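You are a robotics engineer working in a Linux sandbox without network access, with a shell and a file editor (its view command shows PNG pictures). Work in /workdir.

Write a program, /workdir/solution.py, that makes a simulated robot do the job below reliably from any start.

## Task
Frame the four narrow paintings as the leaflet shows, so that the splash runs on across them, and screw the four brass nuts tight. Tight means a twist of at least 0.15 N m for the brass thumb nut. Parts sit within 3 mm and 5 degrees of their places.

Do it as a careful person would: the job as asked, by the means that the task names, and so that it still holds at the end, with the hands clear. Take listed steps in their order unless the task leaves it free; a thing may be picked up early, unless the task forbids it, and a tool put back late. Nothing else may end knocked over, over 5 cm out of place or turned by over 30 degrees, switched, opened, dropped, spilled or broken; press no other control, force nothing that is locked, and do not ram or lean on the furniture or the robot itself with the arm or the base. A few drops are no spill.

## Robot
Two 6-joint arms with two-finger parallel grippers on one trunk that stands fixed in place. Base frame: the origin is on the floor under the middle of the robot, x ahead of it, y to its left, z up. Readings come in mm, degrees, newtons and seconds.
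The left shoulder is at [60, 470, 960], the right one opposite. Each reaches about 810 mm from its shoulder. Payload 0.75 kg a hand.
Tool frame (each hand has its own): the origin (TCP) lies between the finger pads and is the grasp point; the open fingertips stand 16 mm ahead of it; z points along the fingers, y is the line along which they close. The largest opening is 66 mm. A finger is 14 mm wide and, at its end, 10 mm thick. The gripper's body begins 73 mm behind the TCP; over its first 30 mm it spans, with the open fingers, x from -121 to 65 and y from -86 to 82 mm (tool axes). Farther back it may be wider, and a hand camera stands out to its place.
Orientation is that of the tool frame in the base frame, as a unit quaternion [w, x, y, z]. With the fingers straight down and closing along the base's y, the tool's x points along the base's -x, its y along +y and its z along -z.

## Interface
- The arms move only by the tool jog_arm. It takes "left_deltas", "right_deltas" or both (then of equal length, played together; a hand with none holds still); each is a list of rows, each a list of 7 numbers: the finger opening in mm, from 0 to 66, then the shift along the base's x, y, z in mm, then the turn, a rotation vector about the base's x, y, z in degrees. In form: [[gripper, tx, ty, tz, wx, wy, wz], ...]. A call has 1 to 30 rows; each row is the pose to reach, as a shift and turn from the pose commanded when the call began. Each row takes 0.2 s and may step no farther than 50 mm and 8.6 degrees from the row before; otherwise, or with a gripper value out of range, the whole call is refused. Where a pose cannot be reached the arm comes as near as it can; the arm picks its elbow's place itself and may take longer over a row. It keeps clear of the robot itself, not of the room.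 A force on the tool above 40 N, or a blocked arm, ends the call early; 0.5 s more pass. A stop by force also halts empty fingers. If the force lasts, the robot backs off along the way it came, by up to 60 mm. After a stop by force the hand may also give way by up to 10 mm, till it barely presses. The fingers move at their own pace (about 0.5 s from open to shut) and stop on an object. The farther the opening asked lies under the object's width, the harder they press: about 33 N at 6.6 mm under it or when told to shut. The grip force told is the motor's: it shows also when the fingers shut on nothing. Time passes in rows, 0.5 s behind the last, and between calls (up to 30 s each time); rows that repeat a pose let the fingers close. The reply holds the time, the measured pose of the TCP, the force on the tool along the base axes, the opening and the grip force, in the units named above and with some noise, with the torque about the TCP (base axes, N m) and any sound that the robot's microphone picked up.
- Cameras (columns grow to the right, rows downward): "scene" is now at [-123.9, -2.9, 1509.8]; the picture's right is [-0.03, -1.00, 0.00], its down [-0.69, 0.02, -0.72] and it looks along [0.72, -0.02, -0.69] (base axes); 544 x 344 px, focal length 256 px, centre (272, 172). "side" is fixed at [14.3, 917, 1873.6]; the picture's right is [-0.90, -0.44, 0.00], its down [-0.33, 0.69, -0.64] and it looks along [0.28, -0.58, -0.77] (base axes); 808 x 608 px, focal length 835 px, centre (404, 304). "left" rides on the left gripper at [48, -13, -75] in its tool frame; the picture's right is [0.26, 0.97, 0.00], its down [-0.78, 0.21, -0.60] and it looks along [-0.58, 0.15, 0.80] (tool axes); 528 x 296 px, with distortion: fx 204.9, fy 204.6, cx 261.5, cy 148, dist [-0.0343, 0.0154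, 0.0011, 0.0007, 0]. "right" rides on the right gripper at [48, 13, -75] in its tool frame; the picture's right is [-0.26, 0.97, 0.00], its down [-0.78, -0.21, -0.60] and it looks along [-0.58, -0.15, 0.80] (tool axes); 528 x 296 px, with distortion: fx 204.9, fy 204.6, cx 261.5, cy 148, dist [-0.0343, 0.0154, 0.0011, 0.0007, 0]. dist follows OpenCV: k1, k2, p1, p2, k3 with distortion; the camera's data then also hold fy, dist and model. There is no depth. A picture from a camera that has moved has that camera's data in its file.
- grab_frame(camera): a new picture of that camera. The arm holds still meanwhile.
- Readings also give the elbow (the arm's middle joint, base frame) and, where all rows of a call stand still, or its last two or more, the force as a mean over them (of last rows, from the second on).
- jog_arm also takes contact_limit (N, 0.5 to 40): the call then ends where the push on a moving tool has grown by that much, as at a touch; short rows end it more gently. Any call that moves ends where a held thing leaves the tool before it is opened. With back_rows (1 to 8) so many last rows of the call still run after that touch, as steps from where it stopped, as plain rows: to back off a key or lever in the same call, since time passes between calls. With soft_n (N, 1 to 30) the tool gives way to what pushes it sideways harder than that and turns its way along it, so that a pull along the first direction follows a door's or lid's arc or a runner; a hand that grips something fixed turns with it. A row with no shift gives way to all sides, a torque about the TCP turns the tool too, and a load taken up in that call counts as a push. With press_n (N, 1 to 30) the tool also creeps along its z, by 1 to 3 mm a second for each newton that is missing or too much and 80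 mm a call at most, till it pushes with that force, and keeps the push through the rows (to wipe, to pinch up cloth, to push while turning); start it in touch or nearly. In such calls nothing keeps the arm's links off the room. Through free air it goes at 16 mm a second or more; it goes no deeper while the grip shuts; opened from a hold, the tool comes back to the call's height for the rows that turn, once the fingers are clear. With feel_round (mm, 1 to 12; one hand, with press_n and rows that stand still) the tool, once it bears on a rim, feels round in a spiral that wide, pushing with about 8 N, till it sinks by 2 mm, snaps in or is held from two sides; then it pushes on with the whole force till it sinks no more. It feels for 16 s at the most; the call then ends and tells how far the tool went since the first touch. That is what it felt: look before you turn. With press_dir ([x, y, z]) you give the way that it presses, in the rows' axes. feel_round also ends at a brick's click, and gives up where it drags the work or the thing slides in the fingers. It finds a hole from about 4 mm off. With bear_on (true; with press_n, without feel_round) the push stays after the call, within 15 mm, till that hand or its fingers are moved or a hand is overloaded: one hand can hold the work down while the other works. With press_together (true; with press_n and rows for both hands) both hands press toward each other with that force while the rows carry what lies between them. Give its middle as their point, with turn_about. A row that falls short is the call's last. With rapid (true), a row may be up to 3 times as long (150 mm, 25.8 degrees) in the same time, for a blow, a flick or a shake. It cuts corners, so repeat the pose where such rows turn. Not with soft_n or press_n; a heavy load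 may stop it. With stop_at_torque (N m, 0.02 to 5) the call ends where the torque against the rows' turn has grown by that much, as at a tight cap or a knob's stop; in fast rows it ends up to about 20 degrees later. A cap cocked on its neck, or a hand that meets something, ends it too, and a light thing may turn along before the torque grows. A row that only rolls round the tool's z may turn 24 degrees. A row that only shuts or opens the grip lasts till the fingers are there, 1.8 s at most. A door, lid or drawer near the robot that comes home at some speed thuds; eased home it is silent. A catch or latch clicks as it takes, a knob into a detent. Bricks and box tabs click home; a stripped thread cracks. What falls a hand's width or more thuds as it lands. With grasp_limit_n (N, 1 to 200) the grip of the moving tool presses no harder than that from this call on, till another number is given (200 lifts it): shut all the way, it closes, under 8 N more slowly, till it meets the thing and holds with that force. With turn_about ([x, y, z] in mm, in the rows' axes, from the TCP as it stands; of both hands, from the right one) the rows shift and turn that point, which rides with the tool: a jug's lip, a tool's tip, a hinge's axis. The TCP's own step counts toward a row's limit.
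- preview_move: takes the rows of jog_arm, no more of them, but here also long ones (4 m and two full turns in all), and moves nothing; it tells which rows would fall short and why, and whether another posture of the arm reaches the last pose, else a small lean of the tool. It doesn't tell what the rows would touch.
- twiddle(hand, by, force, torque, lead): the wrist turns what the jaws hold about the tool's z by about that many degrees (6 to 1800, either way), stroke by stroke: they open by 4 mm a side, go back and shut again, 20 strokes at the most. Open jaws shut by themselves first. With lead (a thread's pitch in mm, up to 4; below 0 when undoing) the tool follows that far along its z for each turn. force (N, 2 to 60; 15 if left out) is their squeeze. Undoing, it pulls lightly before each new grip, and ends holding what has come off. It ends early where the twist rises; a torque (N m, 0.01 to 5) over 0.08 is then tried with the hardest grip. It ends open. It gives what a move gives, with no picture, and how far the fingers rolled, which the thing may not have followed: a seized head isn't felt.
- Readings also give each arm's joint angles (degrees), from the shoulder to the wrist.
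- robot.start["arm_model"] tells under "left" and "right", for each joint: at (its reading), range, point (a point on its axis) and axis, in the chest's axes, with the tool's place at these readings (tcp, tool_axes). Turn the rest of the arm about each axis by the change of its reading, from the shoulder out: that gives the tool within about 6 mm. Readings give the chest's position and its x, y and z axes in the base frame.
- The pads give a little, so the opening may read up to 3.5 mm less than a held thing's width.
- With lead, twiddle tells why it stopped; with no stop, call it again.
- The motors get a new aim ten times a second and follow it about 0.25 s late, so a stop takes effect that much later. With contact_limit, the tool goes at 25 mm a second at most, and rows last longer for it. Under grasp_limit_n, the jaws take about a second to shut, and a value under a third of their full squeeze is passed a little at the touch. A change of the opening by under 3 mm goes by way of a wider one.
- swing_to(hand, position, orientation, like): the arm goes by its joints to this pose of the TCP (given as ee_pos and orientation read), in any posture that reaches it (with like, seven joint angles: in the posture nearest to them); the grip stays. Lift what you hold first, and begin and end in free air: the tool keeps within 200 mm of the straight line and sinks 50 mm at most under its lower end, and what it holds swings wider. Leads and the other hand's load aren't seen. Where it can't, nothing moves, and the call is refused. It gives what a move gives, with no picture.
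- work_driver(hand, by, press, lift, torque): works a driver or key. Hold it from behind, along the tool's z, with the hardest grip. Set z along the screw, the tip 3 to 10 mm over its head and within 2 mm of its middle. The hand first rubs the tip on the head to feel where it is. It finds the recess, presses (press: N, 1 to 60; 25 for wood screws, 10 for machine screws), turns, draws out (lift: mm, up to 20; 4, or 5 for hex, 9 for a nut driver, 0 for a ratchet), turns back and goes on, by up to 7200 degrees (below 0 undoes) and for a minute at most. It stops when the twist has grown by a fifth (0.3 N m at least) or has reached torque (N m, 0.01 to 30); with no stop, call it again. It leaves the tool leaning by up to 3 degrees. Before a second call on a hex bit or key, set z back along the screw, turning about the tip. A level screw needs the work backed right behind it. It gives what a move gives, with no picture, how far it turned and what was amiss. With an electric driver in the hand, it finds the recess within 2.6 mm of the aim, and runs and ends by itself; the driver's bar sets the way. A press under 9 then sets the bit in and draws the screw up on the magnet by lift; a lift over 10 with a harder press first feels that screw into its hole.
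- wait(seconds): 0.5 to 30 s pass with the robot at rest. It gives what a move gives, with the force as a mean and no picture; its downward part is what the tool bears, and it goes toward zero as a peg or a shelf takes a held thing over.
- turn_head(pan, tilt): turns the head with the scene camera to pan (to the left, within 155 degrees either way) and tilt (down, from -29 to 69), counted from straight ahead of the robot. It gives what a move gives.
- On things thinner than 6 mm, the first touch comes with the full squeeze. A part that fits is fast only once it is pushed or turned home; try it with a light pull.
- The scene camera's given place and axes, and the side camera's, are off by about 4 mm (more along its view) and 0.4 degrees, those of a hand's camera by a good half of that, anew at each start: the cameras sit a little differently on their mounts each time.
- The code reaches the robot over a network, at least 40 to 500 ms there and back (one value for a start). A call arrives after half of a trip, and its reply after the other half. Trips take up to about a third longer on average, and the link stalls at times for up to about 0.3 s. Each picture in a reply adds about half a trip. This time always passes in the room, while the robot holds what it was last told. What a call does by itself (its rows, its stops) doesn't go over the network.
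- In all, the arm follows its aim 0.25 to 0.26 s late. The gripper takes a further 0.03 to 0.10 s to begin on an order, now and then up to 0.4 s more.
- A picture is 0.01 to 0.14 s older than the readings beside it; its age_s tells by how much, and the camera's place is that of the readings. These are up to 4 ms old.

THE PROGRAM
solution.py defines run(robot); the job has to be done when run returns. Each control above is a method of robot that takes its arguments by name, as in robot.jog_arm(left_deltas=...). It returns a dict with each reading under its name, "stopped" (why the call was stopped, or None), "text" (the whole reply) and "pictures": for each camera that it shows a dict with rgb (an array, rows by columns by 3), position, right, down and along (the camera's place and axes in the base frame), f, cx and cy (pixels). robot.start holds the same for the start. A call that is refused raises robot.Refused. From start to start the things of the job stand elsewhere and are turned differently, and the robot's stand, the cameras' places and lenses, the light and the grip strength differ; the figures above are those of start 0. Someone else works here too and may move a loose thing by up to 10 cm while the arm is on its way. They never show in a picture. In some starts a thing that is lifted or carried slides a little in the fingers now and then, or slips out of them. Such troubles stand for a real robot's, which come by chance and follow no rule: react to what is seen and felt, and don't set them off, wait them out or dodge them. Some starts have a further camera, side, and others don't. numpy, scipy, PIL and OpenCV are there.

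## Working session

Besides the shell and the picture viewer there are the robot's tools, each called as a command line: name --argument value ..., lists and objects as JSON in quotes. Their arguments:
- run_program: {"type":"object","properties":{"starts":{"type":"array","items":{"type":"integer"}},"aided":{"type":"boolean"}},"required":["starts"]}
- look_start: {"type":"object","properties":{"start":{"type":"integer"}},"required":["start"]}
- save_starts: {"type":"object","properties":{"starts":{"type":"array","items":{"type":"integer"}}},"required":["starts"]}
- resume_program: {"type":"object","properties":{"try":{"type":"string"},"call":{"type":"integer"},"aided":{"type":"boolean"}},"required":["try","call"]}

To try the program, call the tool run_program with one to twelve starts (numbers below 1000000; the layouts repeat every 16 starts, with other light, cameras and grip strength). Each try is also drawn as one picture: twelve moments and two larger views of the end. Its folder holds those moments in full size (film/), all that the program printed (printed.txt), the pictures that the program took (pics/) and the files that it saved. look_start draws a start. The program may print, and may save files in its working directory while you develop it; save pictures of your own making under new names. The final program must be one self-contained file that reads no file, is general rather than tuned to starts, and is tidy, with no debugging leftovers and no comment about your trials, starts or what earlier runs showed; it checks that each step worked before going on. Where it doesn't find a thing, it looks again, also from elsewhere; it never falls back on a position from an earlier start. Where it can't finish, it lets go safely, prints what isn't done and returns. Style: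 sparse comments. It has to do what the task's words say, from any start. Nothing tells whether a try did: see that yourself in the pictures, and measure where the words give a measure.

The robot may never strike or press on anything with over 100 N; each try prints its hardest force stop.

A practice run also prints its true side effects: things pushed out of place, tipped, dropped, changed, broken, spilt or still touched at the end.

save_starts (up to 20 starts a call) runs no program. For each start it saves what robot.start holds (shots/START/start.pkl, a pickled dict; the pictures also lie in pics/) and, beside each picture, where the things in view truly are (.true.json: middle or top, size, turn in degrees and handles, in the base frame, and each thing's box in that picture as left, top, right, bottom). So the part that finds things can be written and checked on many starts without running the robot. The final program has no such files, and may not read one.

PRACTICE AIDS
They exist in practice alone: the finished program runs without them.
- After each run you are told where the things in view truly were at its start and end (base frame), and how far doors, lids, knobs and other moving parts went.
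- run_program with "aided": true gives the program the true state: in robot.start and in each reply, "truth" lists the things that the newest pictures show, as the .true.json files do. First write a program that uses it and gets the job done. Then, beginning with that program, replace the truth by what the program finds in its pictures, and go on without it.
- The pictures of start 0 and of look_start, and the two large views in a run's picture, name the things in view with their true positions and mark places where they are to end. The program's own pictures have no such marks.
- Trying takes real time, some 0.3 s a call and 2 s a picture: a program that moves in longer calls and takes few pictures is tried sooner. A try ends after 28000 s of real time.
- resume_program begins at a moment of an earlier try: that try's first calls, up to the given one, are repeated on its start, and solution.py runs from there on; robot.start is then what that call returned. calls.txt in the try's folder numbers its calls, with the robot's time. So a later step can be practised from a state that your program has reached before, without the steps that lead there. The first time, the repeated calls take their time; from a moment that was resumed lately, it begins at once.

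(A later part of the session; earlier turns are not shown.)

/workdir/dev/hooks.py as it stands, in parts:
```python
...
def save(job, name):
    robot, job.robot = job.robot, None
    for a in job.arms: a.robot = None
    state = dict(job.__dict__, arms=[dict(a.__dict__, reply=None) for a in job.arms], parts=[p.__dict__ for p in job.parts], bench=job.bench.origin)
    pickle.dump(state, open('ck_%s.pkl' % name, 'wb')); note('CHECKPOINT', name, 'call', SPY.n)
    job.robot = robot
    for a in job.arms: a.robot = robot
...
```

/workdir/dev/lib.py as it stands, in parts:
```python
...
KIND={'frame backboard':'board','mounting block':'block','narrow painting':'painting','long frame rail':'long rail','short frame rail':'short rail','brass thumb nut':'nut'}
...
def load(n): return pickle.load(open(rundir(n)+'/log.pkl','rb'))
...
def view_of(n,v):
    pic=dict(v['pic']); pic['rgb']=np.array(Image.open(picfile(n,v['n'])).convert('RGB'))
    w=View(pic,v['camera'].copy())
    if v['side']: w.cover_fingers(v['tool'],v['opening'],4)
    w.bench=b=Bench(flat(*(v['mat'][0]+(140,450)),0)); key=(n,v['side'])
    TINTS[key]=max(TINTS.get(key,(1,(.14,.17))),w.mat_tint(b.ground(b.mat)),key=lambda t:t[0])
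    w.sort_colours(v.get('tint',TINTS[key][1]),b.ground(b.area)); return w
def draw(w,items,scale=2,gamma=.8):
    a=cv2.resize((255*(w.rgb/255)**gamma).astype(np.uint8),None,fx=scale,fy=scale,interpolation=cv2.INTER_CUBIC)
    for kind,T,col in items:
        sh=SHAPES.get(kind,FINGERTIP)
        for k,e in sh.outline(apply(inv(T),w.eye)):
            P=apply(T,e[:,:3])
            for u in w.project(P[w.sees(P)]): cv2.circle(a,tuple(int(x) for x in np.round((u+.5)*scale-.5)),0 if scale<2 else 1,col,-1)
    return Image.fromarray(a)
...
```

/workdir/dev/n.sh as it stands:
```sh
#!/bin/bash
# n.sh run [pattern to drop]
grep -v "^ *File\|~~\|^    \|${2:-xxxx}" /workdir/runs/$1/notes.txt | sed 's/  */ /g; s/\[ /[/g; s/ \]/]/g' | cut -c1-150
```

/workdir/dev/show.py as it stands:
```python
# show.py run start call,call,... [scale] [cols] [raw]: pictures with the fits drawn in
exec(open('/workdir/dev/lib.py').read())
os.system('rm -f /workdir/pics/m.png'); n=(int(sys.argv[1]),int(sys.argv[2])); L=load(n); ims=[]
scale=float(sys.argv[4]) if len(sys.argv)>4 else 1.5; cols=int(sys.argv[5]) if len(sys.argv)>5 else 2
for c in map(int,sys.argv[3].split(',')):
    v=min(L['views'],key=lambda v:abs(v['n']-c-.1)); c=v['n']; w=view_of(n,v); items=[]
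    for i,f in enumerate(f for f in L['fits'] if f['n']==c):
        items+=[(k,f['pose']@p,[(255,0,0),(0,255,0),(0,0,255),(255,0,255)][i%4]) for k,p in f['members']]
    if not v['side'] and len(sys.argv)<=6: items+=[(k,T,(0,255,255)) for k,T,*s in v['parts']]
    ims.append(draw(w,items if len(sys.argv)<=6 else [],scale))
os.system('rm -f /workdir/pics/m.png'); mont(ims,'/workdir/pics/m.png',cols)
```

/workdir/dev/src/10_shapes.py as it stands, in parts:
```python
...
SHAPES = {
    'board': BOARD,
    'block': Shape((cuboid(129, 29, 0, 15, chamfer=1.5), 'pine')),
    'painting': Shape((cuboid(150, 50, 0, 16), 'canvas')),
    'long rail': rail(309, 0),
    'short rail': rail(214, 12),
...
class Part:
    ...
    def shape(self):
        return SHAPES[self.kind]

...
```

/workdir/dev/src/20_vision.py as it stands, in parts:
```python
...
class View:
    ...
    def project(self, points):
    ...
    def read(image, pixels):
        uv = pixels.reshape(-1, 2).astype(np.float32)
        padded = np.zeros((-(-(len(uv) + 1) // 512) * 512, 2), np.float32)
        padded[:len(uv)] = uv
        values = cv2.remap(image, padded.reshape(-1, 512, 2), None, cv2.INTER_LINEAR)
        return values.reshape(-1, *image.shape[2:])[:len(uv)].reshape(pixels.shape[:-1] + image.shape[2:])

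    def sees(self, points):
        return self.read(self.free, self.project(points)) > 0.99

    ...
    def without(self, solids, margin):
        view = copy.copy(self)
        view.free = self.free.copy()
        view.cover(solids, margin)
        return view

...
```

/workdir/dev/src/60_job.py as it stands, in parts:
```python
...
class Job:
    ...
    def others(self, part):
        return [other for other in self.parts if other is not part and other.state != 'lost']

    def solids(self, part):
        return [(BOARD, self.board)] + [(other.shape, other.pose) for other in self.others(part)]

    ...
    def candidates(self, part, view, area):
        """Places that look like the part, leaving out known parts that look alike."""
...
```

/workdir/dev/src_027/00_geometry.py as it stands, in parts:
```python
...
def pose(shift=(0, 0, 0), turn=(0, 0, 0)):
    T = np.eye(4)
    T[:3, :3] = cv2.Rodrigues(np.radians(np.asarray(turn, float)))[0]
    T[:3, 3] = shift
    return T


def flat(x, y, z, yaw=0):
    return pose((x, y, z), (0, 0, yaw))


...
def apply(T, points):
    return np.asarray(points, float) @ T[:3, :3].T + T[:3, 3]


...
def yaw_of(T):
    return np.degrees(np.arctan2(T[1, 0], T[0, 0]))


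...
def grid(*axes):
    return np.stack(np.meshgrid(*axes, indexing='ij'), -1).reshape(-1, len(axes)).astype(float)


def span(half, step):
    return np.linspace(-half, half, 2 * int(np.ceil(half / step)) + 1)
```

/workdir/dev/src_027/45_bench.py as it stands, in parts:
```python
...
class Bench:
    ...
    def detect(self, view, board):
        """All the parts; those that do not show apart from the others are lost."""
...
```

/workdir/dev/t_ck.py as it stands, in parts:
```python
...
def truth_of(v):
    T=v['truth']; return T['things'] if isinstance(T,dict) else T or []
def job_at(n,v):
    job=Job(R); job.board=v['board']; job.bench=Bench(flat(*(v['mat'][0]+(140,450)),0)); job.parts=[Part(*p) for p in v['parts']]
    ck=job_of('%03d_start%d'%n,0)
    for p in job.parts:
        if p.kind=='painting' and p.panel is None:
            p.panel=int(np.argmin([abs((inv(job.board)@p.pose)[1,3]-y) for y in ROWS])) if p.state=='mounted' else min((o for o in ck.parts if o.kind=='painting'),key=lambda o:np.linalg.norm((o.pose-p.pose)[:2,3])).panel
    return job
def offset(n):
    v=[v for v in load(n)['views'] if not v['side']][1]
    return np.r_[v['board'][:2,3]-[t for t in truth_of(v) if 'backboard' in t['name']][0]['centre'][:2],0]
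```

View /workdir/pics/m.png

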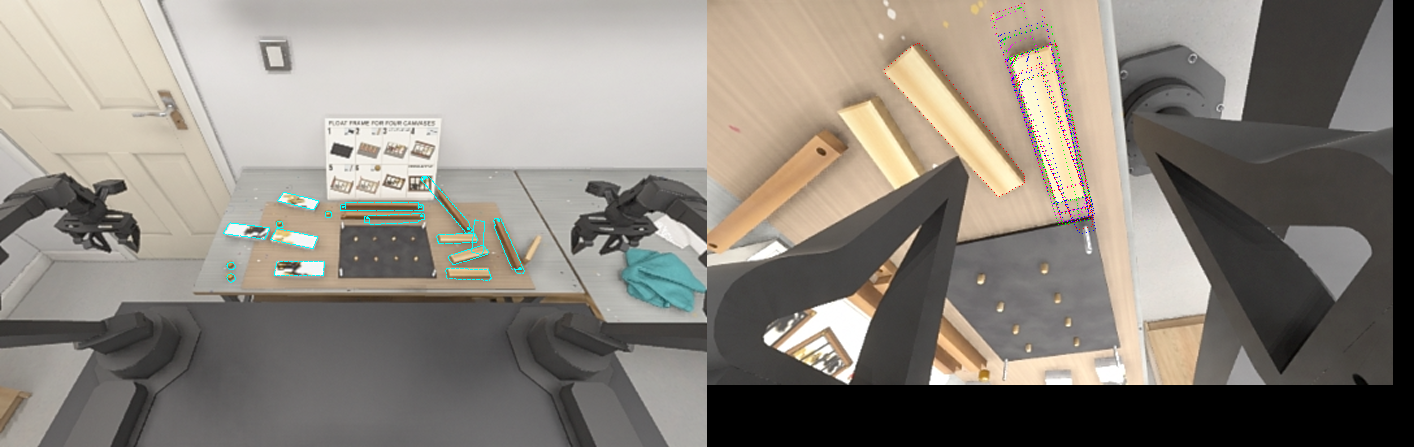

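```bash
cd /workdir; cat dev/src/20_vision.py; cat dev/t_ck.py; cat dev/lib.py
```

```text
# ---------------------------------------------------------------- seeing

FINGER = [
    np.array([(8.6, 0, 15.7), (-1.4, 0, 15.7), (8.6, 1, 15.7), (-1.4, 1, 15.7), (21.5, 21, -45),
              (21.5, 25.7, -45), (-22.4, 6, -45), (-22.4, 25.7, -45)]),
    np.array([(x, y, z) for x, z in ((22.2, -40), (27, -45.7), (27, -53), (22.2, -59)) for y in (21, 26.5)]
             + [(x, y, z) for x, z in ((-22.4, -45), (-27, -70)) for y in (6, 26)] + [(20, 25, -66)]),
]
FINGERTIP = Shape((np.array([(3.6 + s * x, y, z) for x, thick, z in ((5, 1, 15.7), (13.2, 15, -20))
                             for y in (0.2, thick) for s in (-1, 1)]), 'dark'),
                  (cuboid(30, 40, -30, -20, x=3.6), None))


class View:
    """A picture, the pose of its camera and what is hidden in it."""

    def __init__(self, picture, camera=None):
        self.rgb = picture['rgb'].astype(np.float32)
        self.focal = np.array([picture['f'], picture.get('fy', picture['f'])])
        self.centre = np.array([picture['cx'], picture['cy']])
        self.lens = picture.get('dist', np.zeros(5))
        if camera is None:
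            camera = pose(picture['position'])
            axes = np.transpose([picture['right'], picture['down'], picture['along']])
            camera[:3, :3] = Rotation.from_matrix(axes).as_matrix()
        self.camera = camera
        self.free = np.zeros(self.rgb.shape[:2], np.float32)
        self.free[2:-2, 2:-2] = 1
        self.smooth = cv2.GaussianBlur(self.rgb, (0, 0), 0.6)
        log = np.log(self.smooth + 4)
        self.tone = np.dstack([log[..., 0] - log[..., 1], log[..., 1] - log[..., 2], log[..., 1]])
        self.colours = {}

    @property
    def eye(self):
        return self.camera[:3, 3]

    def project(self, points):
        P = (points - self.eye) @ self.camera[:3, :3]
        depth = np.maximum(P[..., 2], 1e-3)
        x, y = np.clip(P[..., 0] / depth, -9, 9), np.clip(P[..., 1] / depth, -9, 9)
        k1, k2, p1, p2, k3 = self.lens
        r2 = np.minimum(x * x + y * y, 4)
        gain = 1 + r2 * (k1 + r2 * (k2 + r2 * k3))
        return np.stack([x * gain + 2 * p1 * x * y + p2 * (r2 + 2 * x * x),
                         y * gain + 2 * p2 * x * y + p1 * (r2 + 2 * y * y)], -1) * self.focal + self.centre

    @staticmethod
    def read(image, pixels):
        uv = pixels.reshape(-1, 2).astype(np.float32)
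        padded = np.zeros((-(-(len(uv) + 1) // 512) * 512, 2), np.float32)
        padded[:len(uv)] = uv
        values = cv2.remap(image, padded.reshape(-1, 512, 2), None, cv2.INTER_LINEAR)
        return values.reshape(-1, *image.shape[2:])[:len(uv)].reshape(pixels.shape[:-1] + image.shape[2:])

    def sees(self, points):
        return self.read(self.free, self.project(points)) > 0.99

    def cover(self, solids, margin):
        mask = np.zeros(self.free.shape, np.uint8)
        for corners in solids:
            cv2.fillConvexPoly(mask, cv2.convexHull(np.round(self.project(corners)).astype(np.int32)), 1)
        self.free[cv2.dilate(mask, cv2.getStructuringElement(cv2.MORPH_ELLIPSE, (2 * margin + 1,) * 2)) > 0] = 0

    def without(self, solids, margin):
        view = copy.copy(self)
        view.free = self.free.copy()
        view.cover(solids, margin)
        return view

    def cover_fingers(self, tool, opening, margin):
        self.cover([apply(tool, (piece + (0, opening / 2, 0)) * (1, side, 1))
                    for piece in FINGER for side in (-1, 1)], margin)

    def mat_tint(self, ground):
        """The commonest tint at the ground points that are not dark, and how many have it."""
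        tones = self.read(self.tone, self.project(ground[self.sees(ground)]))
        if len(tones) < 50:
            return 0, None
        tints = tones[tones[:, 2] > np.percentile(tones[:, 2], 85) - 0.7, :2]
        alike = np.linalg.norm(tints[::len(tints) // 200 + 1, None] - tints, axis=2) < 0.035
        most = alike[alike.sum(1).argmax()]
        return most.sum(), np.median(tints[most], 0)

    def sort_colours(self, tint, ground):
        """Rates each pixel for each material, against the mat's tint and brightness."""
        tones = self.read(self.tone, self.project(ground[self.sees(ground)])) - (*tint, 0)
        levels = np.r_[tones[np.linalg.norm(tones[:, :2], axis=1) < 0.05, 2],
                       tones[np.linalg.norm(tones[:, :2] + 0.155, axis=1) < 0.05, 2] - 0.2]
        level = np.median(levels[levels > 4.4]) if (levels > 4.4).sum() > 30 else 5
        red, yellow, light = np.moveaxis(self.tone - (*tint, level), 2, 0).astype(np.float32)
        golden = yellow - red
        grey = ramp(red + yellow, -0.1, -0.2) * ramp(golden, 0.09, 0.05)
        dark = ramp(light, -0.35, -0.85) * ramp(red + yellow, 0.15, -0.05)
        gold = ramp(golden, 0.17, 0.3) * ramp(red, -0.2, -0.12)
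        rail = ramp(red, 0.045, 0.095) * ramp(golden, 0.24, 0.15)
        self.colours = {
            'dark': dark,
            'pale': 1 - dark,
            'steel': grey * (1 - dark),
            'light': ramp(light, -0.3, 0.15),
            'brass': np.maximum(gold, cv2.morphologyEx(gold, cv2.MORPH_CLOSE, np.ones((27, 27))) * ramp(light, 0.25, 0.4)),
            'shaded brass': gold * ramp(light, -0.1, -0.3),
            'pine': ramp(golden, 0.04, 0.085) * ramp(golden, 0.3, 0.22) * ramp(red, 0.11, 0.085) * (1 - dark),
            'rail': rail,
            'bore': 1 - rail * ramp(light, -1.1, -0.6),
            'canvas': np.minimum(grey * (0.35 + 0.65 * ramp(light, 0.28, 0.48)) + ramp(golden, 0.06, 0.2)
                                 * ramp(red - 0.3 * golden, 0.02, -0.02) + ramp(light, -0.2, -0.6) * grey, 1),
        }

    def find_edges(self, pixels, normals, colour, radius):
        """Along each normal: where the colour ends, and how sure that is."""
        steps = np.arange(-radius - 2, radius + 2.1, 0.5)
        line = pixels[:, None] + steps[:, None] * normals[:, None]
        rgb, share = self.read(self.smooth, line), self.read(self.colours[colour], line)
        slope = np.linalg.norm(rgb[:, 5:-3] - rgb[:, 3:-5], axis=2)
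        slope *= self.read(self.free, line[:, 4:-4])
        fall = np.clip(share[:, :-8] - share[:, 8:], 0, 1)
        peak = (slope[:, 1:-1] >= slope[:, :-2]) & (slope[:, 1:-1] > slope[:, 2:])
        merit = peak * (np.minimum(slope, 30) ** 0.5 * (0.1 + fall) / (1 + (steps[4:-4] / radius) ** 2))[:, 1:-1]
        row, best = np.arange(len(line)), merit.argmax(1) + 1
        a, b, c = (slope[row, best + k] for k in (-1, 0, 1))
        offset = steps[best + 4] + 0.25 * np.clip((c - a) / (2 * b - a - c + 1e-6), -1, 1)
        return offset, peak[row, best - 1] * ramp(b, 2, 10) * ramp(fall[row, best], -0.15, 0.35)


@dataclass
class Fit:
    pose: np.ndarray
    information: np.ndarray
    match: float  # the share of the outline that the picture has
    ends: float  # the same for the edges that fix it lengthwise or crosswise, whichever is less
    seen: float  # the outline's length in pixels
    kind: str = None

    @property
    def merit(self):
        return (2 * self.match + self.ends) / 3


def fit(view, members, guess, sigma, radii=(4, 2, 2), others=()):
    """Fits a rigid group of (shape, pose in the group) to the edges in the picture.

    sigma is the doubt about the guess in its own axes; others are (shape, pose) that may hide it.
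    """
    T, prior = guess, np.diag(1 / np.square(sigma))
    nudges = [pose(d[:3], d[3:]) for d in 0.01 * np.eye(6)]
    for radius in radii:
        points, normals, goals, weights, lengths = trace(view, members, T, radius, others)
        if len(points) < 4:
            return Fit(guess, np.zeros((6, 6)), 0, 0, 0)
        across = lambda X: (view.project(apply(X, points)) * normals).sum(1)
        for scale in (radius, radius / 2, radius / 3, radius / 3):
            now = across(T)
            slopes = np.transpose([across(T @ nudge) - now for nudge in nudges]) / 0.01
            weighted = slopes.T * weights * lengths / 5 / (1 + ((goals - now) / scale) ** 2) ** 2
            information = weighted @ slopes / 0.7 ** 2
            step = np.linalg.solve(information + prior, weighted @ (goals - now) / 0.7 ** 2 - prior @ gap(guess, T))
            T = T @ pose(step[:3], step[3:])
    hit = ramp(weights, 0.05, 0.3) * ramp(abs(goals - across(T)), 1.5, 0.7)
    telling = lengths[:, None] * slopes[:, :2] ** 2
    ends = ((hit @ telling + 1) / (telling.sum(0) + 1)).min()
    return Fit(T, information, np.average(hit, weights=lengths), ends, lengths.sum())


def best_fit(fits, match=0.88, ends=0.75):
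    """The best of the fits; a very good one ends the search."""
    tried = []
    for found in fits:
        tried.append(found)
        if found.match > match and found.ends > ends:
            break
    return max(tried, key=lambda found: found.merit)


def trace(view, members, T, radius, others):
    """The group's visible outline points, and where the picture has an edge near each."""
    placed = [(shape, T @ place) for shape, place in members]
    eyes = [apply(inv(X), view.eye) for _, X in placed + list(others)]
    rows = [np.zeros((0, 8))]
    for n, (shape, X) in enumerate(placed):
        pieces = list(shape.outline(eyes[n]))
        edges = np.vstack([e[~shape.hides(e[:, :3], eyes[n], but=k)] for k, e in pieces])
        colours = np.concatenate([np.repeat(shape.colours[k], (~shape.hides(e[:, :3], eyes[n], but=k)).sum())
                                  for k, e in pieces])
        points = apply(X, edges[:, :3])
        keep = view.sees(points)
        for m, (other, Y) in enumerate(placed + list(others)):
            if m != n:
                keep[keep] = ~other.hides(apply(inv(Y), points[keep]), eyes[m])
        for colour in set(colours[keep]):
            e, P = edges[keep & (colours == colour)], points[keep & (colours == colour)]
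            pixels = view.project(P)
            along = (view.project(P + 0.1 * e[:, 3:6] @ X[:3, :3].T) - pixels) / 0.1
            outward = e[:, 6:9] + e[:, 9:12]
            if colour in FACES:
                outward[:, 2] = 0
            normals = unit(along[:, ::-1] * (1, -1))
            normals *= np.sign(((view.project(P + 0.1 * outward @ X[:3, :3].T) - pixels) * normals).sum(1))[:, None]
            offsets, weights = view.find_edges(pixels, normals, colour, radius)
            lengths = np.minimum(np.linalg.norm(along, axis=1) * e[:, 12], 6)
            rows.append(np.c_[apply(inv(T), P), normals, (pixels * normals).sum(1) + offsets, weights, lengths])
    rows = np.vstack(rows)
    return rows[:, :3], rows[:, 3:5], rows[:, 5], rows[:, 6], rows[:, 7]


def find_stud(view, seat):
    """The nut's seat, moved to where the picture shows the stud; None if it does not show."""
    places = grid(span(8, 0.5), span(8, 0.5), [4.5])
    for _ in range(2):
        points = apply(seat, places[np.linalg.norm(places[:, :2], axis=1) < 8])
        steel = view.read(view.colours['steel'], view.project(points)) * view.sees(points)
        if not 15 < steel.sum() / 4 < 90:
            return None
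        seat = moved(seat, np.average(points, 0, steel) - points.mean(0))
    return seat


@functools.cache
def rim(kind, inset):
    """Points round a part's ground plan, with their outward normals and the part's span in z."""
    shape = SHAPES[kind]
    if kind == 'nut':
        normals = lathe([(1, 0)], sides=12)[:, :2]
        points = normals * shape.width / 2
    else:
        half = np.array([shape.length, shape.width]) / 2
        sides = [(x, s * half[1], 0, s) for x in np.linspace(6 - half[0], half[0] - 6, 11) for s in (-1, 1)]
        across = np.linspace(6 - half[1], half[1] - 6, 9 if kind == 'board' else 3)
        table = np.array(sides + [(s * half[0], y, s, 0) for y in across for s in (-1, 1)])
        points, normals = table[:, :2], table[:, 2:]
    boxes = shape.boxes[:1] if kind == 'board' else shape.boxes
    under = [boxes[np.argmin([distance_to(b[None, :, :2], p[None])[0] for b in boxes])] for p in points]
    return points - inset * normals, normals, np.array(under)[:, :, 2]


def rate(view, kind, places, margin):
    """How well each place (x, y, z, yaw) has the kind's colour inside and not around it, up to 1."""
    places = np.asarray(places, np.float32)
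    colour = view.colours[SHAPES[kind].colours[0]]
    cos, sin = np.cos(np.radians(places[:, 3:])), np.sin(np.radians(places[:, 3:]))
    spin = lambda v: np.stack([cos * v[:, 0] - sin * v[:, 1], sin * v[:, 0] + cos * v[:, 1]], -1)
    inner, normals, heights = rim(kind, min(margin, SHAPES[kind].width / 3))
    inner, outer = (places[:, None, :2] + spin(p) for p in (inner, rim(kind, -margin)[0]))
    near = (spin(normals) * (view.eye[:2] - outer)).sum(-1) > 0
    inside = view.project(np.dstack([inner, places[:, 2:3] + heights[:, 1]]))
    outside = view.project(np.dstack([outer, places[:, 2:3] + np.where(near, heights[:, 0], heights[:, 1])]))
    weights = np.where(abs(normals[:, 0]) > 0.99, 2.5, 1) if kind != 'nut' else np.ones(len(normals))
    seen_in, seen_out = view.read(view.free, inside) * weights, view.read(view.free, outside) * weights
    filled = (view.read(colour, inside) * seen_in).sum(1) / (seen_in.sum(1) + 1)
    spilt = (view.read(colour, outside) * seen_out).sum(1) / (seen_out.sum(1) + 1)
    return (filled - spilt) * ramp(np.minimum(seen_in.sum(1), seen_out.sum(1)) / weights.sum(), 0.1, 0.35)


def climb(rating, place, steps):
    """Improves a place step by step; steps are (mm, degrees)."""
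    for shift, turn in steps:
        trials = place + grid(span(2 * shift, shift), span(2 * shift, shift), [0], span(turn, turn or 1))
        score = rating(trials)
        place = trials[score >= score.max() - 0.01].mean(0)
    return place, score.max()


def comes_along(points, before, after):
    """Whether what lay at the points has moved with the camera between two pictures, rather than stayed."""
    points = points[before.sees(points) & (before.read(before.free, after.project(points)) > 0.99)]
    seen = before.read(before.smooth, before.project(points))
    along, stayed = (np.square(after.read(after.smooth, view.project(points)) - seen).sum() for view in (before, after))
    note('along %.1f stayed %.1f' % tuple(np.sqrt(np.array([along, stayed]) / max(len(points), 1))), len(points))
    return along < stayed


def hollowness(view, face):
    """How much the middle of a nut's end differs from the ring round it; only the underside has a hole."""
    rings = [apply(face, lathe([(radius, 0)], sides=12)) for radius in (1, 2.5, 6.5)]
    rgb = np.log(view.read(view.smooth, view.project(np.array(rings))) + 10)
    return np.linalg.norm(rgb[:2] - np.median(rgb[2], 0), axis=2).mean()


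exec(open('/workdir/dev/lib.py').read())
class R: start=pickle.load(open('/workdir/shots/0/start.pkl','rb'))
def job_of(run,n):
    job=Job(R); state=pickle.load(open('/workdir/runs/%s/ck_%s.pkl'%(run,n),'rb'))
    for a,d in zip(job.arms,state.pop('arms')): a.__dict__.update(d)
    job.parts=[Part(**d) for d in state.pop('parts')]; job.__dict__.update(state); job.bench=Bench(job.bench); return job
def desc(m):
    G=m.grasp; tip=apply(G,[(3.6,0,15.7)])[0]
    return '%s%s p%d o%d r%d c%.0f'%(m.arm.side[0].upper(),'' if m.final else '>(%d,%d,%d,%d)'%(*m.goal[:3,3],yaw_of(m.goal)),round(tilt_of(G)),abs(tip[0]),m.roll,m.cost)
NOTES=[]
def note(*a): NOTES.append(' '.join(map(str,a)))
def truth_of(v):
    T=v['truth']; return T['things'] if isinstance(T,dict) else T or []
def job_at(n,v):
    job=Job(R); job.board=v['board']; job.bench=Bench(flat(*(v['mat'][0]+(140,450)),0)); job.parts=[Part(*p) for p in v['parts']]
    ck=job_of('%03d_start%d'%n,0)
    for p in job.parts:
        if p.kind=='painting' and p.panel is None:
            p.panel=int(np.argmin([abs((inv(job.board)@p.pose)[1,3]-y) for y in ROWS])) if p.state=='mounted' else min((o for o in ck.parts if o.kind=='painting'),key=lambda o:np.linalg.norm((o.pose-p.pose)[:2,3])).panel
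    return job
def offset(n):
    v=[v for v in load(n)['views'] if not v['side']][1]
    return np.r_[v['board'][:2,3]-[t for t in truth_of(v) if 'backboard' in t['name']][0]['centre'][:2],0]
import glob,pickle,json,sys,os
from PIL import Image
exec(''.join(open(f).read() for f in sorted(glob.glob('/workdir/dev/src/*.py'))))
np.set_printoptions(precision=2,suppress=True,linewidth=200)
sys.path.insert(0,'/workdir/dev'); from mont import mont
KIND={'frame backboard':'board','mounting block':'block','narrow painting':'painting','long frame rail':'long rail','short frame rail':'short rail','brass thumb nut':'nut'}
def rundir(n): return '/workdir/runs/%03d_start%d'%n
def load(n): return pickle.load(open(rundir(n)+'/log.pkl','rb'))
TINTS={}
def view_of(n,v):
    pic=dict(v['pic']); pic['rgb']=np.array(Image.open(picfile(n,v['n'])).convert('RGB'))
    w=View(pic,v['camera'].copy())
    if v['side']: w.cover_fingers(v['tool'],v['opening'],4)
    w.bench=b=Bench(flat(*(v['mat'][0]+(140,450)),0)); key=(n,v['side'])
    TINTS[key]=max(TINTS.get(key,(1,(.14,.17))),w.mat_tint(b.ground(b.mat)),key=lambda t:t[0])
    w.sort_colours(v.get('tint',TINTS[key][1]),b.ground(b.area)); return w
def draw(w,items,scale=2,gamma=.8):
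    a=cv2.resize((255*(w.rgb/255)**gamma).astype(np.uint8),None,fx=scale,fy=scale,interpolation=cv2.INTER_CUBIC)
    for kind,T,col in items:
        sh=SHAPES.get(kind,FINGERTIP)
        for k,e in sh.outline(apply(inv(T),w.eye)):
            P=apply(T,e[:,:3])
            for u in w.project(P[w.sees(P)]): cv2.circle(a,tuple(int(x) for x in np.round((u+.5)*scale-.5)),0 if scale<2 else 1,col,-1)
    return Image.fromarray(a)
def things(s):
    th={}
    for f in glob.glob(f'/workdir/shots/{s%16}/pics/*.true.json'):
        for t in json.load(open(f))['things']: th[(t['name'],tuple(t['centre']))]=t
    return list(th.values())
def true_parts(s,board):
    T=things(s); b=[t for t in T if 'board' in t['name']][0]['centre']; out=[]
    for t in T:
        k=KIND[t['name']]
        out.append((k,board@flat(t['centre'][0]-b[0],t['centre'][1]-b[1],t['centre'][2]-t['size'][2]/2-746 if not t['tilt'] else t['centre'][2]-SHAPES[k].height/2-746,t['yaw']+90*(k in('painting','board'))),t['tilt']))
    return out
RUNS10=[(10,s) for s in (19,22,23,24,27,29)]
class Ax:
    C=dict(k=(0,0,0),c=(0,190,190),y=(200,170,0),r=(255,0,0),m=(255,0,255),b=(0,0,255),g=(0,160,0))
    def __init__(s,xr,yr,w=520,h=400,step=(.2,.2)):
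        s.a=np.full((h,w,3),255,np.uint8); s.xr,s.yr,s.w,s.h=xr,yr,w,h
        for x in np.arange(np.ceil(xr[0]/step[0])*step[0],xr[1],step[0]): u=s.uv(x,0)[0]; cv2.line(s.a,(u,0),(u,h),(215,)*3); cv2.putText(s.a,'%g'%round(x,3),(u,h-3),0,.35,(0,0,0))
        for y in np.arange(np.ceil(yr[0]/step[1])*step[1],yr[1],step[1]): v=s.uv(0,y)[1]; cv2.line(s.a,(0,v),(w,v),(215,)*3); cv2.putText(s.a,'%g'%round(y,3),(0,v),0,.35,(0,0,0))
    def uv(s,x,y): return int((x-s.xr[0])/(s.xr[1]-s.xr[0])*s.w),int((s.yr[1]-y)/(s.yr[1]-s.yr[0])*s.h)
    def plot(s,X,Y,c='k',r=1):
        for x,y in zip(X,Y): cv2.circle(s.a,s.uv(x,y),r,s.C[c],-1)
    def im(s): return Image.fromarray(s.a)

@functools.cache
def _pics(n):
    files=sorted((f for f in glob.glob(rundir(n)+'/pics/*.png') or glob.glob('/workdir/data/%03d_start%d/*.png'%n) if not os.path.basename(f).startswith('000')),key=lambda f:int(os.path.basename(f).split('_')[0]))
    calls=[v['n'] for v in load(n)['views']]
    return dict(zip(calls,files[-len(calls):]))
def picfile(n,call): return _pics(n)[call]
```

```bash
cd /workdir; cat > dev/t_sv.py <<'EOF'
exec(open('/workdir/dev/t_ck.py').read())
n=(int(sys.argv[1]),int(sys.argv[2])); L=load(n); v=[v for v in L['views'] if not v['side']][int(sys.argv[3])]
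w=view_of(n,v); print(v['n'],v['tint'])
parts=w.bench.detect(w,v['board']); off=offset(n)
for p in parts: print(p.kind,p.state,(p.pose[:3,3]-off).round(),round(yaw_of(p.pose)),end='; ')
c=lambda a: cv2.resize(a[115:245,130:440],None,fx=2.4,fy=2.4,interpolation=cv2.INTER_CUBIC)
a=c(w.rgb); b=c(np.dstack([w.colours['rail'],w.colours['pine'],w.colours['brass']])*255)
Image.fromarray(np.clip(np.hstack([a,b]),0,255).astype(np.uint8)).save('/workdir/pics/m.png')
EOF
python dev/t_sv.py 31 120 1
```

```text
40 [0.16 0.2 ]
block loose [ 378. -374.  746.] 109; block loose [ 308. -354.  746.] 88; block loose [ 445. -352.  746.] 93; block loose [ 416. -618.  740.] 150; painting loose [438. 200. 746.] 76; painting loose [616. 210. 746.] 72; painting loose [322. 166. 746.] -91; painting loose [475. 371. 740.] 81; long rail loose [ 619. -345.  746.] 22; long rail loose [ 590. -105.  746.] 90; short rail loose [ 415. -510.  746.] 0; short rail loose [ 528. -145.  746.] 94; nut loose [296. 377. 740.] 0; nut loose [506. 263. 746.] 0; nut loose [554.  93. 746.] 0; nut loose [339. 389. 740.] 0; 
```

View /workdir/pics/m.png

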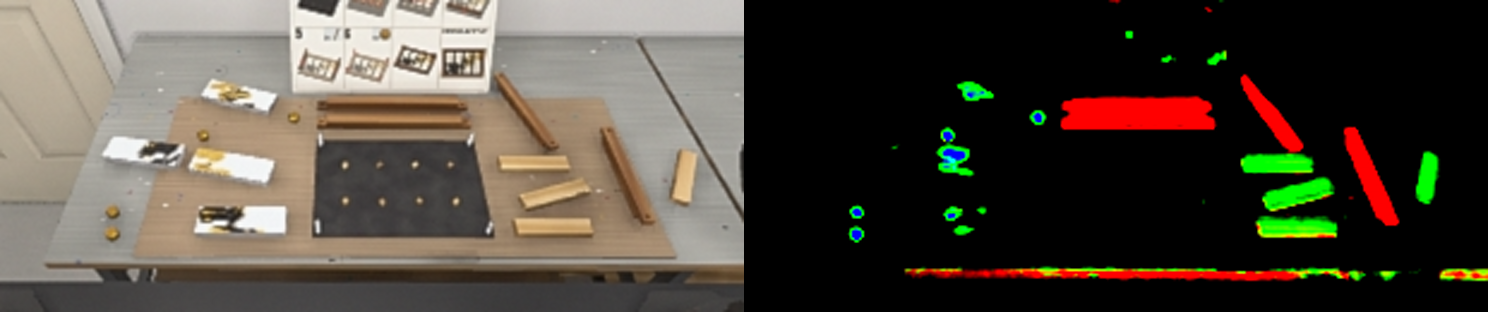

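```bash
cd /workdir; cat > dev/t_sv2.py <<'EOF'
exec(open('/workdir/dev/t_ck.py').read())
n=(31,120); L=load(n); ims=[]
print([(v['n'],v['side']) for v in L['views'] if 45<v['n']<100])
v=[v for v in L['views'] if not v['side'] and v['n']>47][0]
w=view_of(n,v); job=job_at(n,v); part=[p for p in job.parts if p.state=='lost'][0]
outl=[apply(p.pose,p.shape.corners) for p in job.others(part) if p.shape.colours[0]=='pine']
w2=w.without(outl,1)
for s,T in job.bench.candidates(w2,'block',None,job.bench.area,job.solids(part)): print(round(s,2),T[:3,3].round(),round(yaw_of(T)))
c=lambda a: cv2.resize(a[115:245,280:440],None,fx=2.3,fy=2.3,interpolation=cv2.INTER_CUBIC)[:296]
a=c(w.rgb); b=c(np.dstack([w.colours['rail'],w.colours['pine'],1-w2.free])*255)
v=[v for v in L['views'] if v['n']==96][0]; w=view_of(n,v)
d=np.array(draw(w,[('upturned block',flat(534,370,740,2),(255,0,0))],1))
Image.fromarray(np.clip(np.hstack([a,b,d]),0,255).astype(np.uint8)).save('/workdir/pics/m.png')
EOF
python dev/t_sv2.py
```

```text
[(52, None), (54, 'left'), (56, 'left'), (58, 'left'), (62, 'right'), (65, 'right'), (68, 'right'), (70, 'right'), (72, 'right'), (78, None), (80, 'left'), (82, 'left'), (84, 'left'), (89, None), (92, 'left'), (94, 'left'), (96, 'left'), (98, 'left')]
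0.42 [623. 251. 762.] 57
0.41 [650. 262. 740.] 52
0.41 [591. 204. 762.] 58
0.41 [461. 257. 762.] 11
0.38 [ 389. -593.  740.] 136
```

View /workdir/pics/m.png

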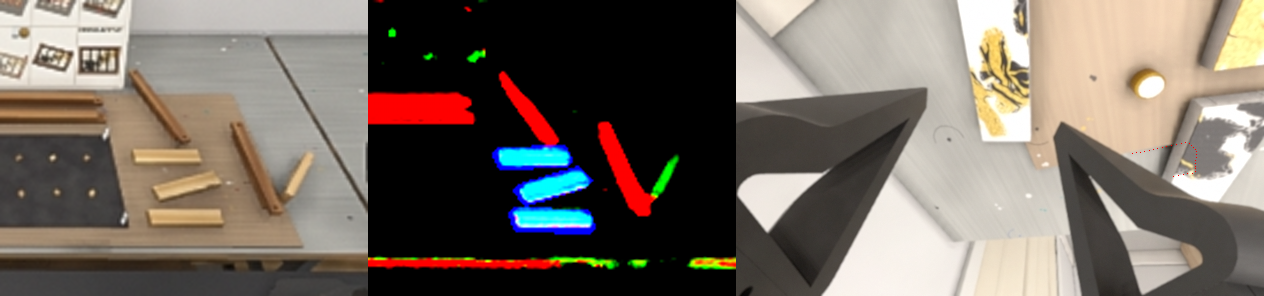

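```bash
cd /workdir; cat > dev/t_sv3.py <<'EOF'
exec(open('/workdir/dev/t_ck.py').read())
n=(31,120); L=load(n); v=[v for v in L['views'] if not v['side']][1]
w=view_of(n,v); w=w.without([w.bench.leaflet],0)
for k in ('long rail','short rail'):
    print(k,[(round(float(s),2),*T[:2,3].round().astype(int).tolist(),round(yaw_of(T))) for s,T in w.bench.candidates(w,k,None,w.bench.area)])
# survey errors in all runs
for d in sorted(glob.glob('/workdir/runs/031_*')+glob.glob('/workdir/runs/027_*')):
    n=(int(d[14:17]),int(d.split('start')[1])); L=load(n); vs=L['views']; i=[i for i,v in enumerate(vs) if not v['side']][1]
    v=vs[i]; off=offset(n); bad=[]
    for k,T,st,pan in vs[i+1]['parts']:
        ts=[t for t in truth_of(v) if KIND[t['name']]==k]
        e=min(np.linalg.norm((T[:3,3]-off-t['centre'])[:2]) for t in ts)
        if st=='lost' or e>18 and k!='nut': bad.append((k,st,round(e)))
    print(n,bad,end=' | ')
EOF
python dev/t_sv3.py
cat > dev/t_col.py <<'EOF'
exec(open('/workdir/dev/t_ck.py').read())
for d in sorted(glob.glob('/workdir/runs/031_*')+glob.glob('/workdir/runs/027_*')):
    n=(int(d[14:17]),int(d.split('start')[1])); L=load(n); vs=L['views']; out={}
    for v,nx in zip(vs,vs[1:]):
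        if not v['side'] or not v['parts'] or len(v['parts'])!=len(nx['parts']): continue
        ch=[(a,b) for a,b in zip(v['parts'],nx['parts']) if a[2] in('loose','staged') and b[2]==a[2] and not np.allclose(a[1],b[1]) and ('block' in b[0] or 'rail' in b[0]) and np.allclose(v['board'],nx['board'])]
        if not ch: continue
        w=view_of(n,v)
        for a,(k,T,st,_) in ch:
            sh=SHAPES[k]; core=apply(T,grid(np.linspace(-.4,.4,17)*sh.length,span(5,5),[sh.height])); s=w.sees(core)
            out.setdefault(k[-5:],[]).append((w.read(w.colours[sh.colours[0]],w.project(core[s])).mean() if s.any() else -1,s.mean(),v['n']))
    print(n,{k:' '.join('%.2f/%.2f@%d'%x for x in sorted(o)[:2])+' vis %.2f'%min(x[1] for x in o) for k,o in out.items()})
EOF
python dev/t_col.py
```

```text
long rail [(0.86, 610, -342, 22), (0.83, 620, -345, 20), (0.64, 600, -322, 32), (0.64, 535, -101, 91), (0.63, 656, -334, 14), (0.62, 648, -335, 15), (0.58, 369, -507, -1), (0.52, 556, -101, 79), (0.52, 581, -102, 90)]
short rail [(0.96, 406, -507, 0), (0.84, 557, -362, 19), (0.65, 566, -359, 21), (0.65, 520, -142, 94), (0.58, 593, -350, 21), (0.58, 642, -335, 9), (0.57, 653, -333, 9), (0.57, 418, -503, 175), (0.56, 607, -344, 22)]
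(27, 100) [] | (27, 102) [] | (27, 103) [('nut', 'lost', 269)] | (27, 104) [] | (27, 105) [] | (27, 106) [] | (27, 107) [] | (27, 108) [] | (27, 109) [] | (27, 110) [] | (27, 111) [] | (27, 97) [] | (31, 112) [] | (31, 113) [] | (31, 114) [] | (31, 115) [] | (31, 117) [] | (31, 118) [] | (31, 120) [('block', 'loose', 19), ('long rail', 'loose', 241), ('short rail', 'loose', 233)] | (31, 122) [] | (31, 123) [] | (31, 125) [] | (31, 126) [] | (31, 127) [] | (27, 100) {'block': '1.00/1.00@71 1.00/1.00@43 vis 1.00', ' rail': '1.00/1.00@90 1.00/1.00@280 vis 1.00'}
(27, 102) {'block': '1.00/0.92@75 1.00/1.00@43 vis 0.92', ' rail': '0.92/1.00@313 0.98/1.00@387 vis 0.94'}
(27, 103) {'block': '1.00/1.00@84 1.00/0.57@84 vis 0.57', ' rail': '1.00/0.25@213 1.00/1.00@236 vis 0.25'}
(27, 104) {'block': '1.00/0.49@89 1.00/0.65@66 vis 0.49', ' rail': '1.00/0.39@110 1.00/1.00@246 vis 0.39'}
(27, 105) {'block': '1.00/0.71@75 1.00/1.00@43 vis 0.71', ' rail': '0.96/0.37@115 1.00/1.00@238 vis 0.37'}
(27, 106) {'block': '1.00/1.00@43 1.00/1.00@56 vis 1.00', ' rail': '0.72/1.00@295 0.86/0.10@126 vis 0.10'}
(27, 107) {'block': '0.97/1.00@131 1.00/1.00@63 vis 0.24', ' rail': '1.00/0.43@107 1.00/1.00@68 vis 0.43'}
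(27, 108) {'block': '1.00/1.00@42 1.00/1.00@63 vis 1.00', ' rail': '-1.00/0.00@82 1.00/1.00@247 vis 0.00'}
(27, 109) {'block': '0.99/1.00@57 1.00/1.00@92 vis 0.82', ' rail': '1.00/1.00@140 1.00/1.00@267 vis 1.00'}
(27, 110) {'block': '1.00/0.29@57 1.00/0.90@54 vis 0.29', ' rail': '1.00/0.49@107 1.00/0.71@109 vis 0.49'}
(27, 111) {'block': '0.98/0.57@78 0.98/1.00@59 vis 0.57', ' rail': '1.00/0.69@43 1.00/1.00@78 vis 0.69'}
(27, 97) {'block': '1.00/1.00@43 1.00/1.00@56 vis 1.00', ' rail': '0.97/0.43@101 1.00/1.00@77 vis 0.43'}
(31, 112) {'block': '1.00/1.00@43 1.00/1.00@56 vis 1.00', ' rail': '1.00/0.69@298 1.00/1.00@239 vis 0.69'}
(31, 113) {'block': '0.99/1.00@43 1.00/1.00@56 vis 1.00', ' rail': '0.96/0.45@97 1.00/1.00@75 vis 0.45'}
(31, 114) {'block': '1.00/1.00@43 1.00/1.00@56 vis 1.00', ' rail': '1.00/1.00@102 1.00/0.65@302 vis 0.65'}
(31, 115) {'block': '0.88/0.55@47 0.88/0.55@47 vis 0.55', ' rail': '-1.00/0.00@47 1.00/0.82@317 vis 0.00'}
(31, 117) {'block': '0.99/1.00@56 1.00/1.00@75 vis 0.61', ' rail': '1.00/0.18@43 1.00/1.00@240 vis 0.18'}
(31, 118) {'block': '0.99/1.00@99 1.00/1.00@43 vis 0.80', ' rail': '1.00/1.00@251 1.00/1.00@251 vis 1.00'}
(31, 120) {'block': '0.29/0.45@119 1.00/0.16@68 vis 0.16'}
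(31, 122) {'block': '1.00/1.00@43 1.00/1.00@56 vis 1.00', ' rail': '0.91/0.14@118 1.00/1.00@249 vis 0.14'}
(31, 123) {'block': '1.00/1.00@42 1.00/1.00@58 vis 1.00', ' rail': '1.00/0.63@42 1.00/0.88@119 vis 0.63'}
(31, 125) {'block': '0.96/1.00@51 0.99/1.00@66 vis 0.73', ' rail': '1.00/1.00@140 1.00/1.00@49 vis 1.00'}
(31, 126) {'block': '1.00/1.00@43 1.00/0.55@129 vis 0.14', ' rail': '1.00/0.49@129 1.00/1.00@257 vis 0.49'}
(31, 127) {'block': '0.76/1.00@126 1.00/1.00@56 vis 0.57', ' rail': '1.00/1.00@77 1.00/1.00@242 vis 1.00'}
```

```bash
cd /workdir; grep -h "\] frame" runs/031_*/notes.txt runs/027_*/notes.txt | awk '{print $(NF-4),$NF}' | tr '\n' ' '; grep -h "\] frame" runs/031_*/notes.txt | sed 's/.*\] \(0\.[0-9]*\) \[.*/\1/' | tr '\n' ' '; echo; dev/n.sh 031_start114 " fit \|CHECK\|spread\|first\|rival\|face\|roll" | cut -c1-110 | awk -F'[ \\[]' '$2>=515 && $2<=612' | head -75
```

```text
0.65 m0.97 0.63 m0.98 0.73 m0.98 0.67 m0.99 0.62 m0.97 0.69 m0.97 [ m0.90 0.78 m0.96 0.72 m0.99 0.68 m0.98 0.80 m0.97 0.73 m0.97 0.75 m0.97 0.58 m0.96 0.52 m0.94 0.83 m0.94 [ m0.96 0.75 m0.96 0.68 m0.97 0.56 m0.89 0.56 m0.89 0.56 m0.89 0.57 m0.89 0.56 m0.89 0.57 m0.89 0.73 m0.97 [ m0.96 0.57 m0.96 0.67 m0.99 0.60 m0.97 0.73 m0.97 0.65 0.63 0.73 0.67 0.62 0.69 0.46 0.78 0.72 0.68 0.80 0.73 
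[525 1096] plan nut left>(358,31,771,-60) p0 o3 r0 c12 at [461. 451. 740.]
[529 1114] seen nut [465. 453. 746.] y0 t14 m0.80 e0.76
[529 1114] => True nut y0 true [379 454 751] y-14 t21
[529 1114] plan nut left>(358,31,771,-60) p0 o3 r0 c12 at [465. 453. 738.]
[531 1126] seen nut [467. 453. 746.] y1 t15 m0.95 e0.95
[531 1126] => True nut y1 true [379 454 751] y-14 t21
[534 1132] grip 19.9 [0.3 0.5 -6.1]
[534 1132] TROUBLE a nut was not gripped well
[539 1139] try nut [462. 453. 740.]
[541 1142] seen nut [467. 455. 753.] y1 t13 m0.93 e0.93
[541 1142] => True nut y0 true [379 454 751] y-14 t21
[541 1142] plan nut left>(358,31,771,-60) p0 o3 r0 c11 at [467. 455. 745.]
[543 1153] seen fallen nut [470. 455. 750.] y101 t6 m0.84 e0.84
[543 1153] => True fallen nut y101 true [379 454 751] y-14 t21
[543 1153] plan fallen nut left>(416,341,753,150) p42 o0 r0 c7 at [470. 455. 739.]
[545 1161] seen fallen nut [468. 455. 750.] y110 t1 m0.81 e0.77
[545 1161] => True fallen nut y-70 true [379 454 751] y-14 t21
[545 1161] plan fallen nut left>(416,341,753,150) p42 o0 r0 c7 at [468. 455. 740.]
[549 1172] seen fallen nut [469. 453. 756.] y117 t4 m0.89 e0.81
[549 1172] => True fallen nut y-63 true [379 454 751] y-14 t21
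[549 1172] plan fallen nut left>(424,326,753,-90) p28 o0 r0 c6 at [469. 453. 746.]
[552 1178] seen nut [468. 456. 751.] y-62 t15 m1.00 e1.00
[552 1178] => True nut y-62 true [379 454 751] y-14 t21
[552 1178] plan nut left>(358,31,771,-60) p0 o3 r0 c11 at [468. 456. 743.]
[554 1192] seen nut [467. 455. 752.] y1 t15 m0.82 e0.78
[554 1192] => True nut y0 true [379 454 751] y-14 t21
[554 1192] plan nut left>(358,31,771,-60) p0 o3 r0 c11 at [467. 455. 744.]
[556 1208] seen nut [472. 454. 746.] y2 t16 m0.98 e0.97
[556 1208] => True nut y1 true [379 454 751] y-14 t21
[559 1213] grip 19.6 [0.1 0.8 -5.7]
[559 1213] TROUBLE a nut was not gripped well
[564 1220] try nut [465. 453. 740.]
[566 1224] seen nut [472. 458. 748.] y1 t12 m0.89 e0.86
[566 1224] => True nut y0 true [379 454 751] y-14 t21
[566 1224] plan nut left p0 o3 r0 c2 at [472. 458. 740.]
[568 1228] seen nut [473. 456. 747.] y0 t11 m0.90 e0.87
[568 1228] => True nut y0 true [379 454 751] y-14 t21
[568 1228] plan nut left>(358,31,771,-60) p0 o3 r0 c13 at [473. 456. 739.]
[570 1241] seen nut [475. 456. 747.] y1 t16 m1.00 e1.00
[570 1241] => True nut y1 true [379 454 751] y-14 t21
[573 1246] grip 19.9 [-0. 0.4 -5.]
[579 1258] plan nut left p0 o3 r0 c3 at [362. 32. 771.]
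[581 1261] seen fallen nut [376. 21. 781.] y9 t0 m0.74 e0.64
[581 1261] => False nut y-59 true [502 142 784] y32 t0
[581 1261] seen nut [343. 63. 780.] y-1 t12 m0.73 e0.57
[581 1261] => True nut y0 true [502 142 784] y32 t0
[581 1261] plan nut left>(361,31,771,-59) p0 o3 r0 c13 at [343. 63. 772.]
[583 1280] seen nut [340. 64. 784.] y-1 t5 m0.66 e0.59
[583 1280] => True nut y0 true [502 142 784] y32 t0
[585 1286] grip 0.0 [-0.7 -2. -8.7]
[585 1286] TROUBLE a nut was not gripped well
[590 1294] try nut [491. -118. 752.]
[597 1310] try nut [380. 455. 740.]
[599 1314] seen nut [382. 456. 748.] y-0 t2 m0.91 e0.89
[599 1314] => False nut y0 true [379 454 751] y-13 t21
[599 1314] seen nut [382. 456. 748.] y-0 t2 m0.89 e0.86
[599 1314] => False nut y0 true [379 454 751] y-13 t21
[602 1321] try nut [798. -163. 740.]
[604 1327] seen nut [782. -152. 748.] y-0 t1 m0.65 e0.43
[604 1327] => False nut y0 true [502 -147 784] y19 t0
[604 1327] seen nut [752. -135. 749.] y-0 t1 m0.63 e0.62
[604 1327] => True nut y0 true [502 -147 784] y19 t0
[604 1327] plan NONE
[606 1336] seen nut [757. -122. 748.] y0 t2 m0.68 e0.63
[606 1336] => True upturned nut y0 true [502 -147 784] y19 t0
[606 1336] plan NONE
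[606 1336] TROUBLE no nut can be reached
[610 1347] plan NONE
[612 1352] seen fallen nut [744. -127. 750.] y57 t0 m0.80 e0.83
[612 1352] => True fallen nut y56 true [502 -147 784] y19 t0
[612 1352] plan NONE
[612 1352] TROUBLE no nut can be reached
```

```bash
cd /workdir; python dev/show.py 031 114 570,575,581,597 0.9 2 raw
```

```text
(no output)
```

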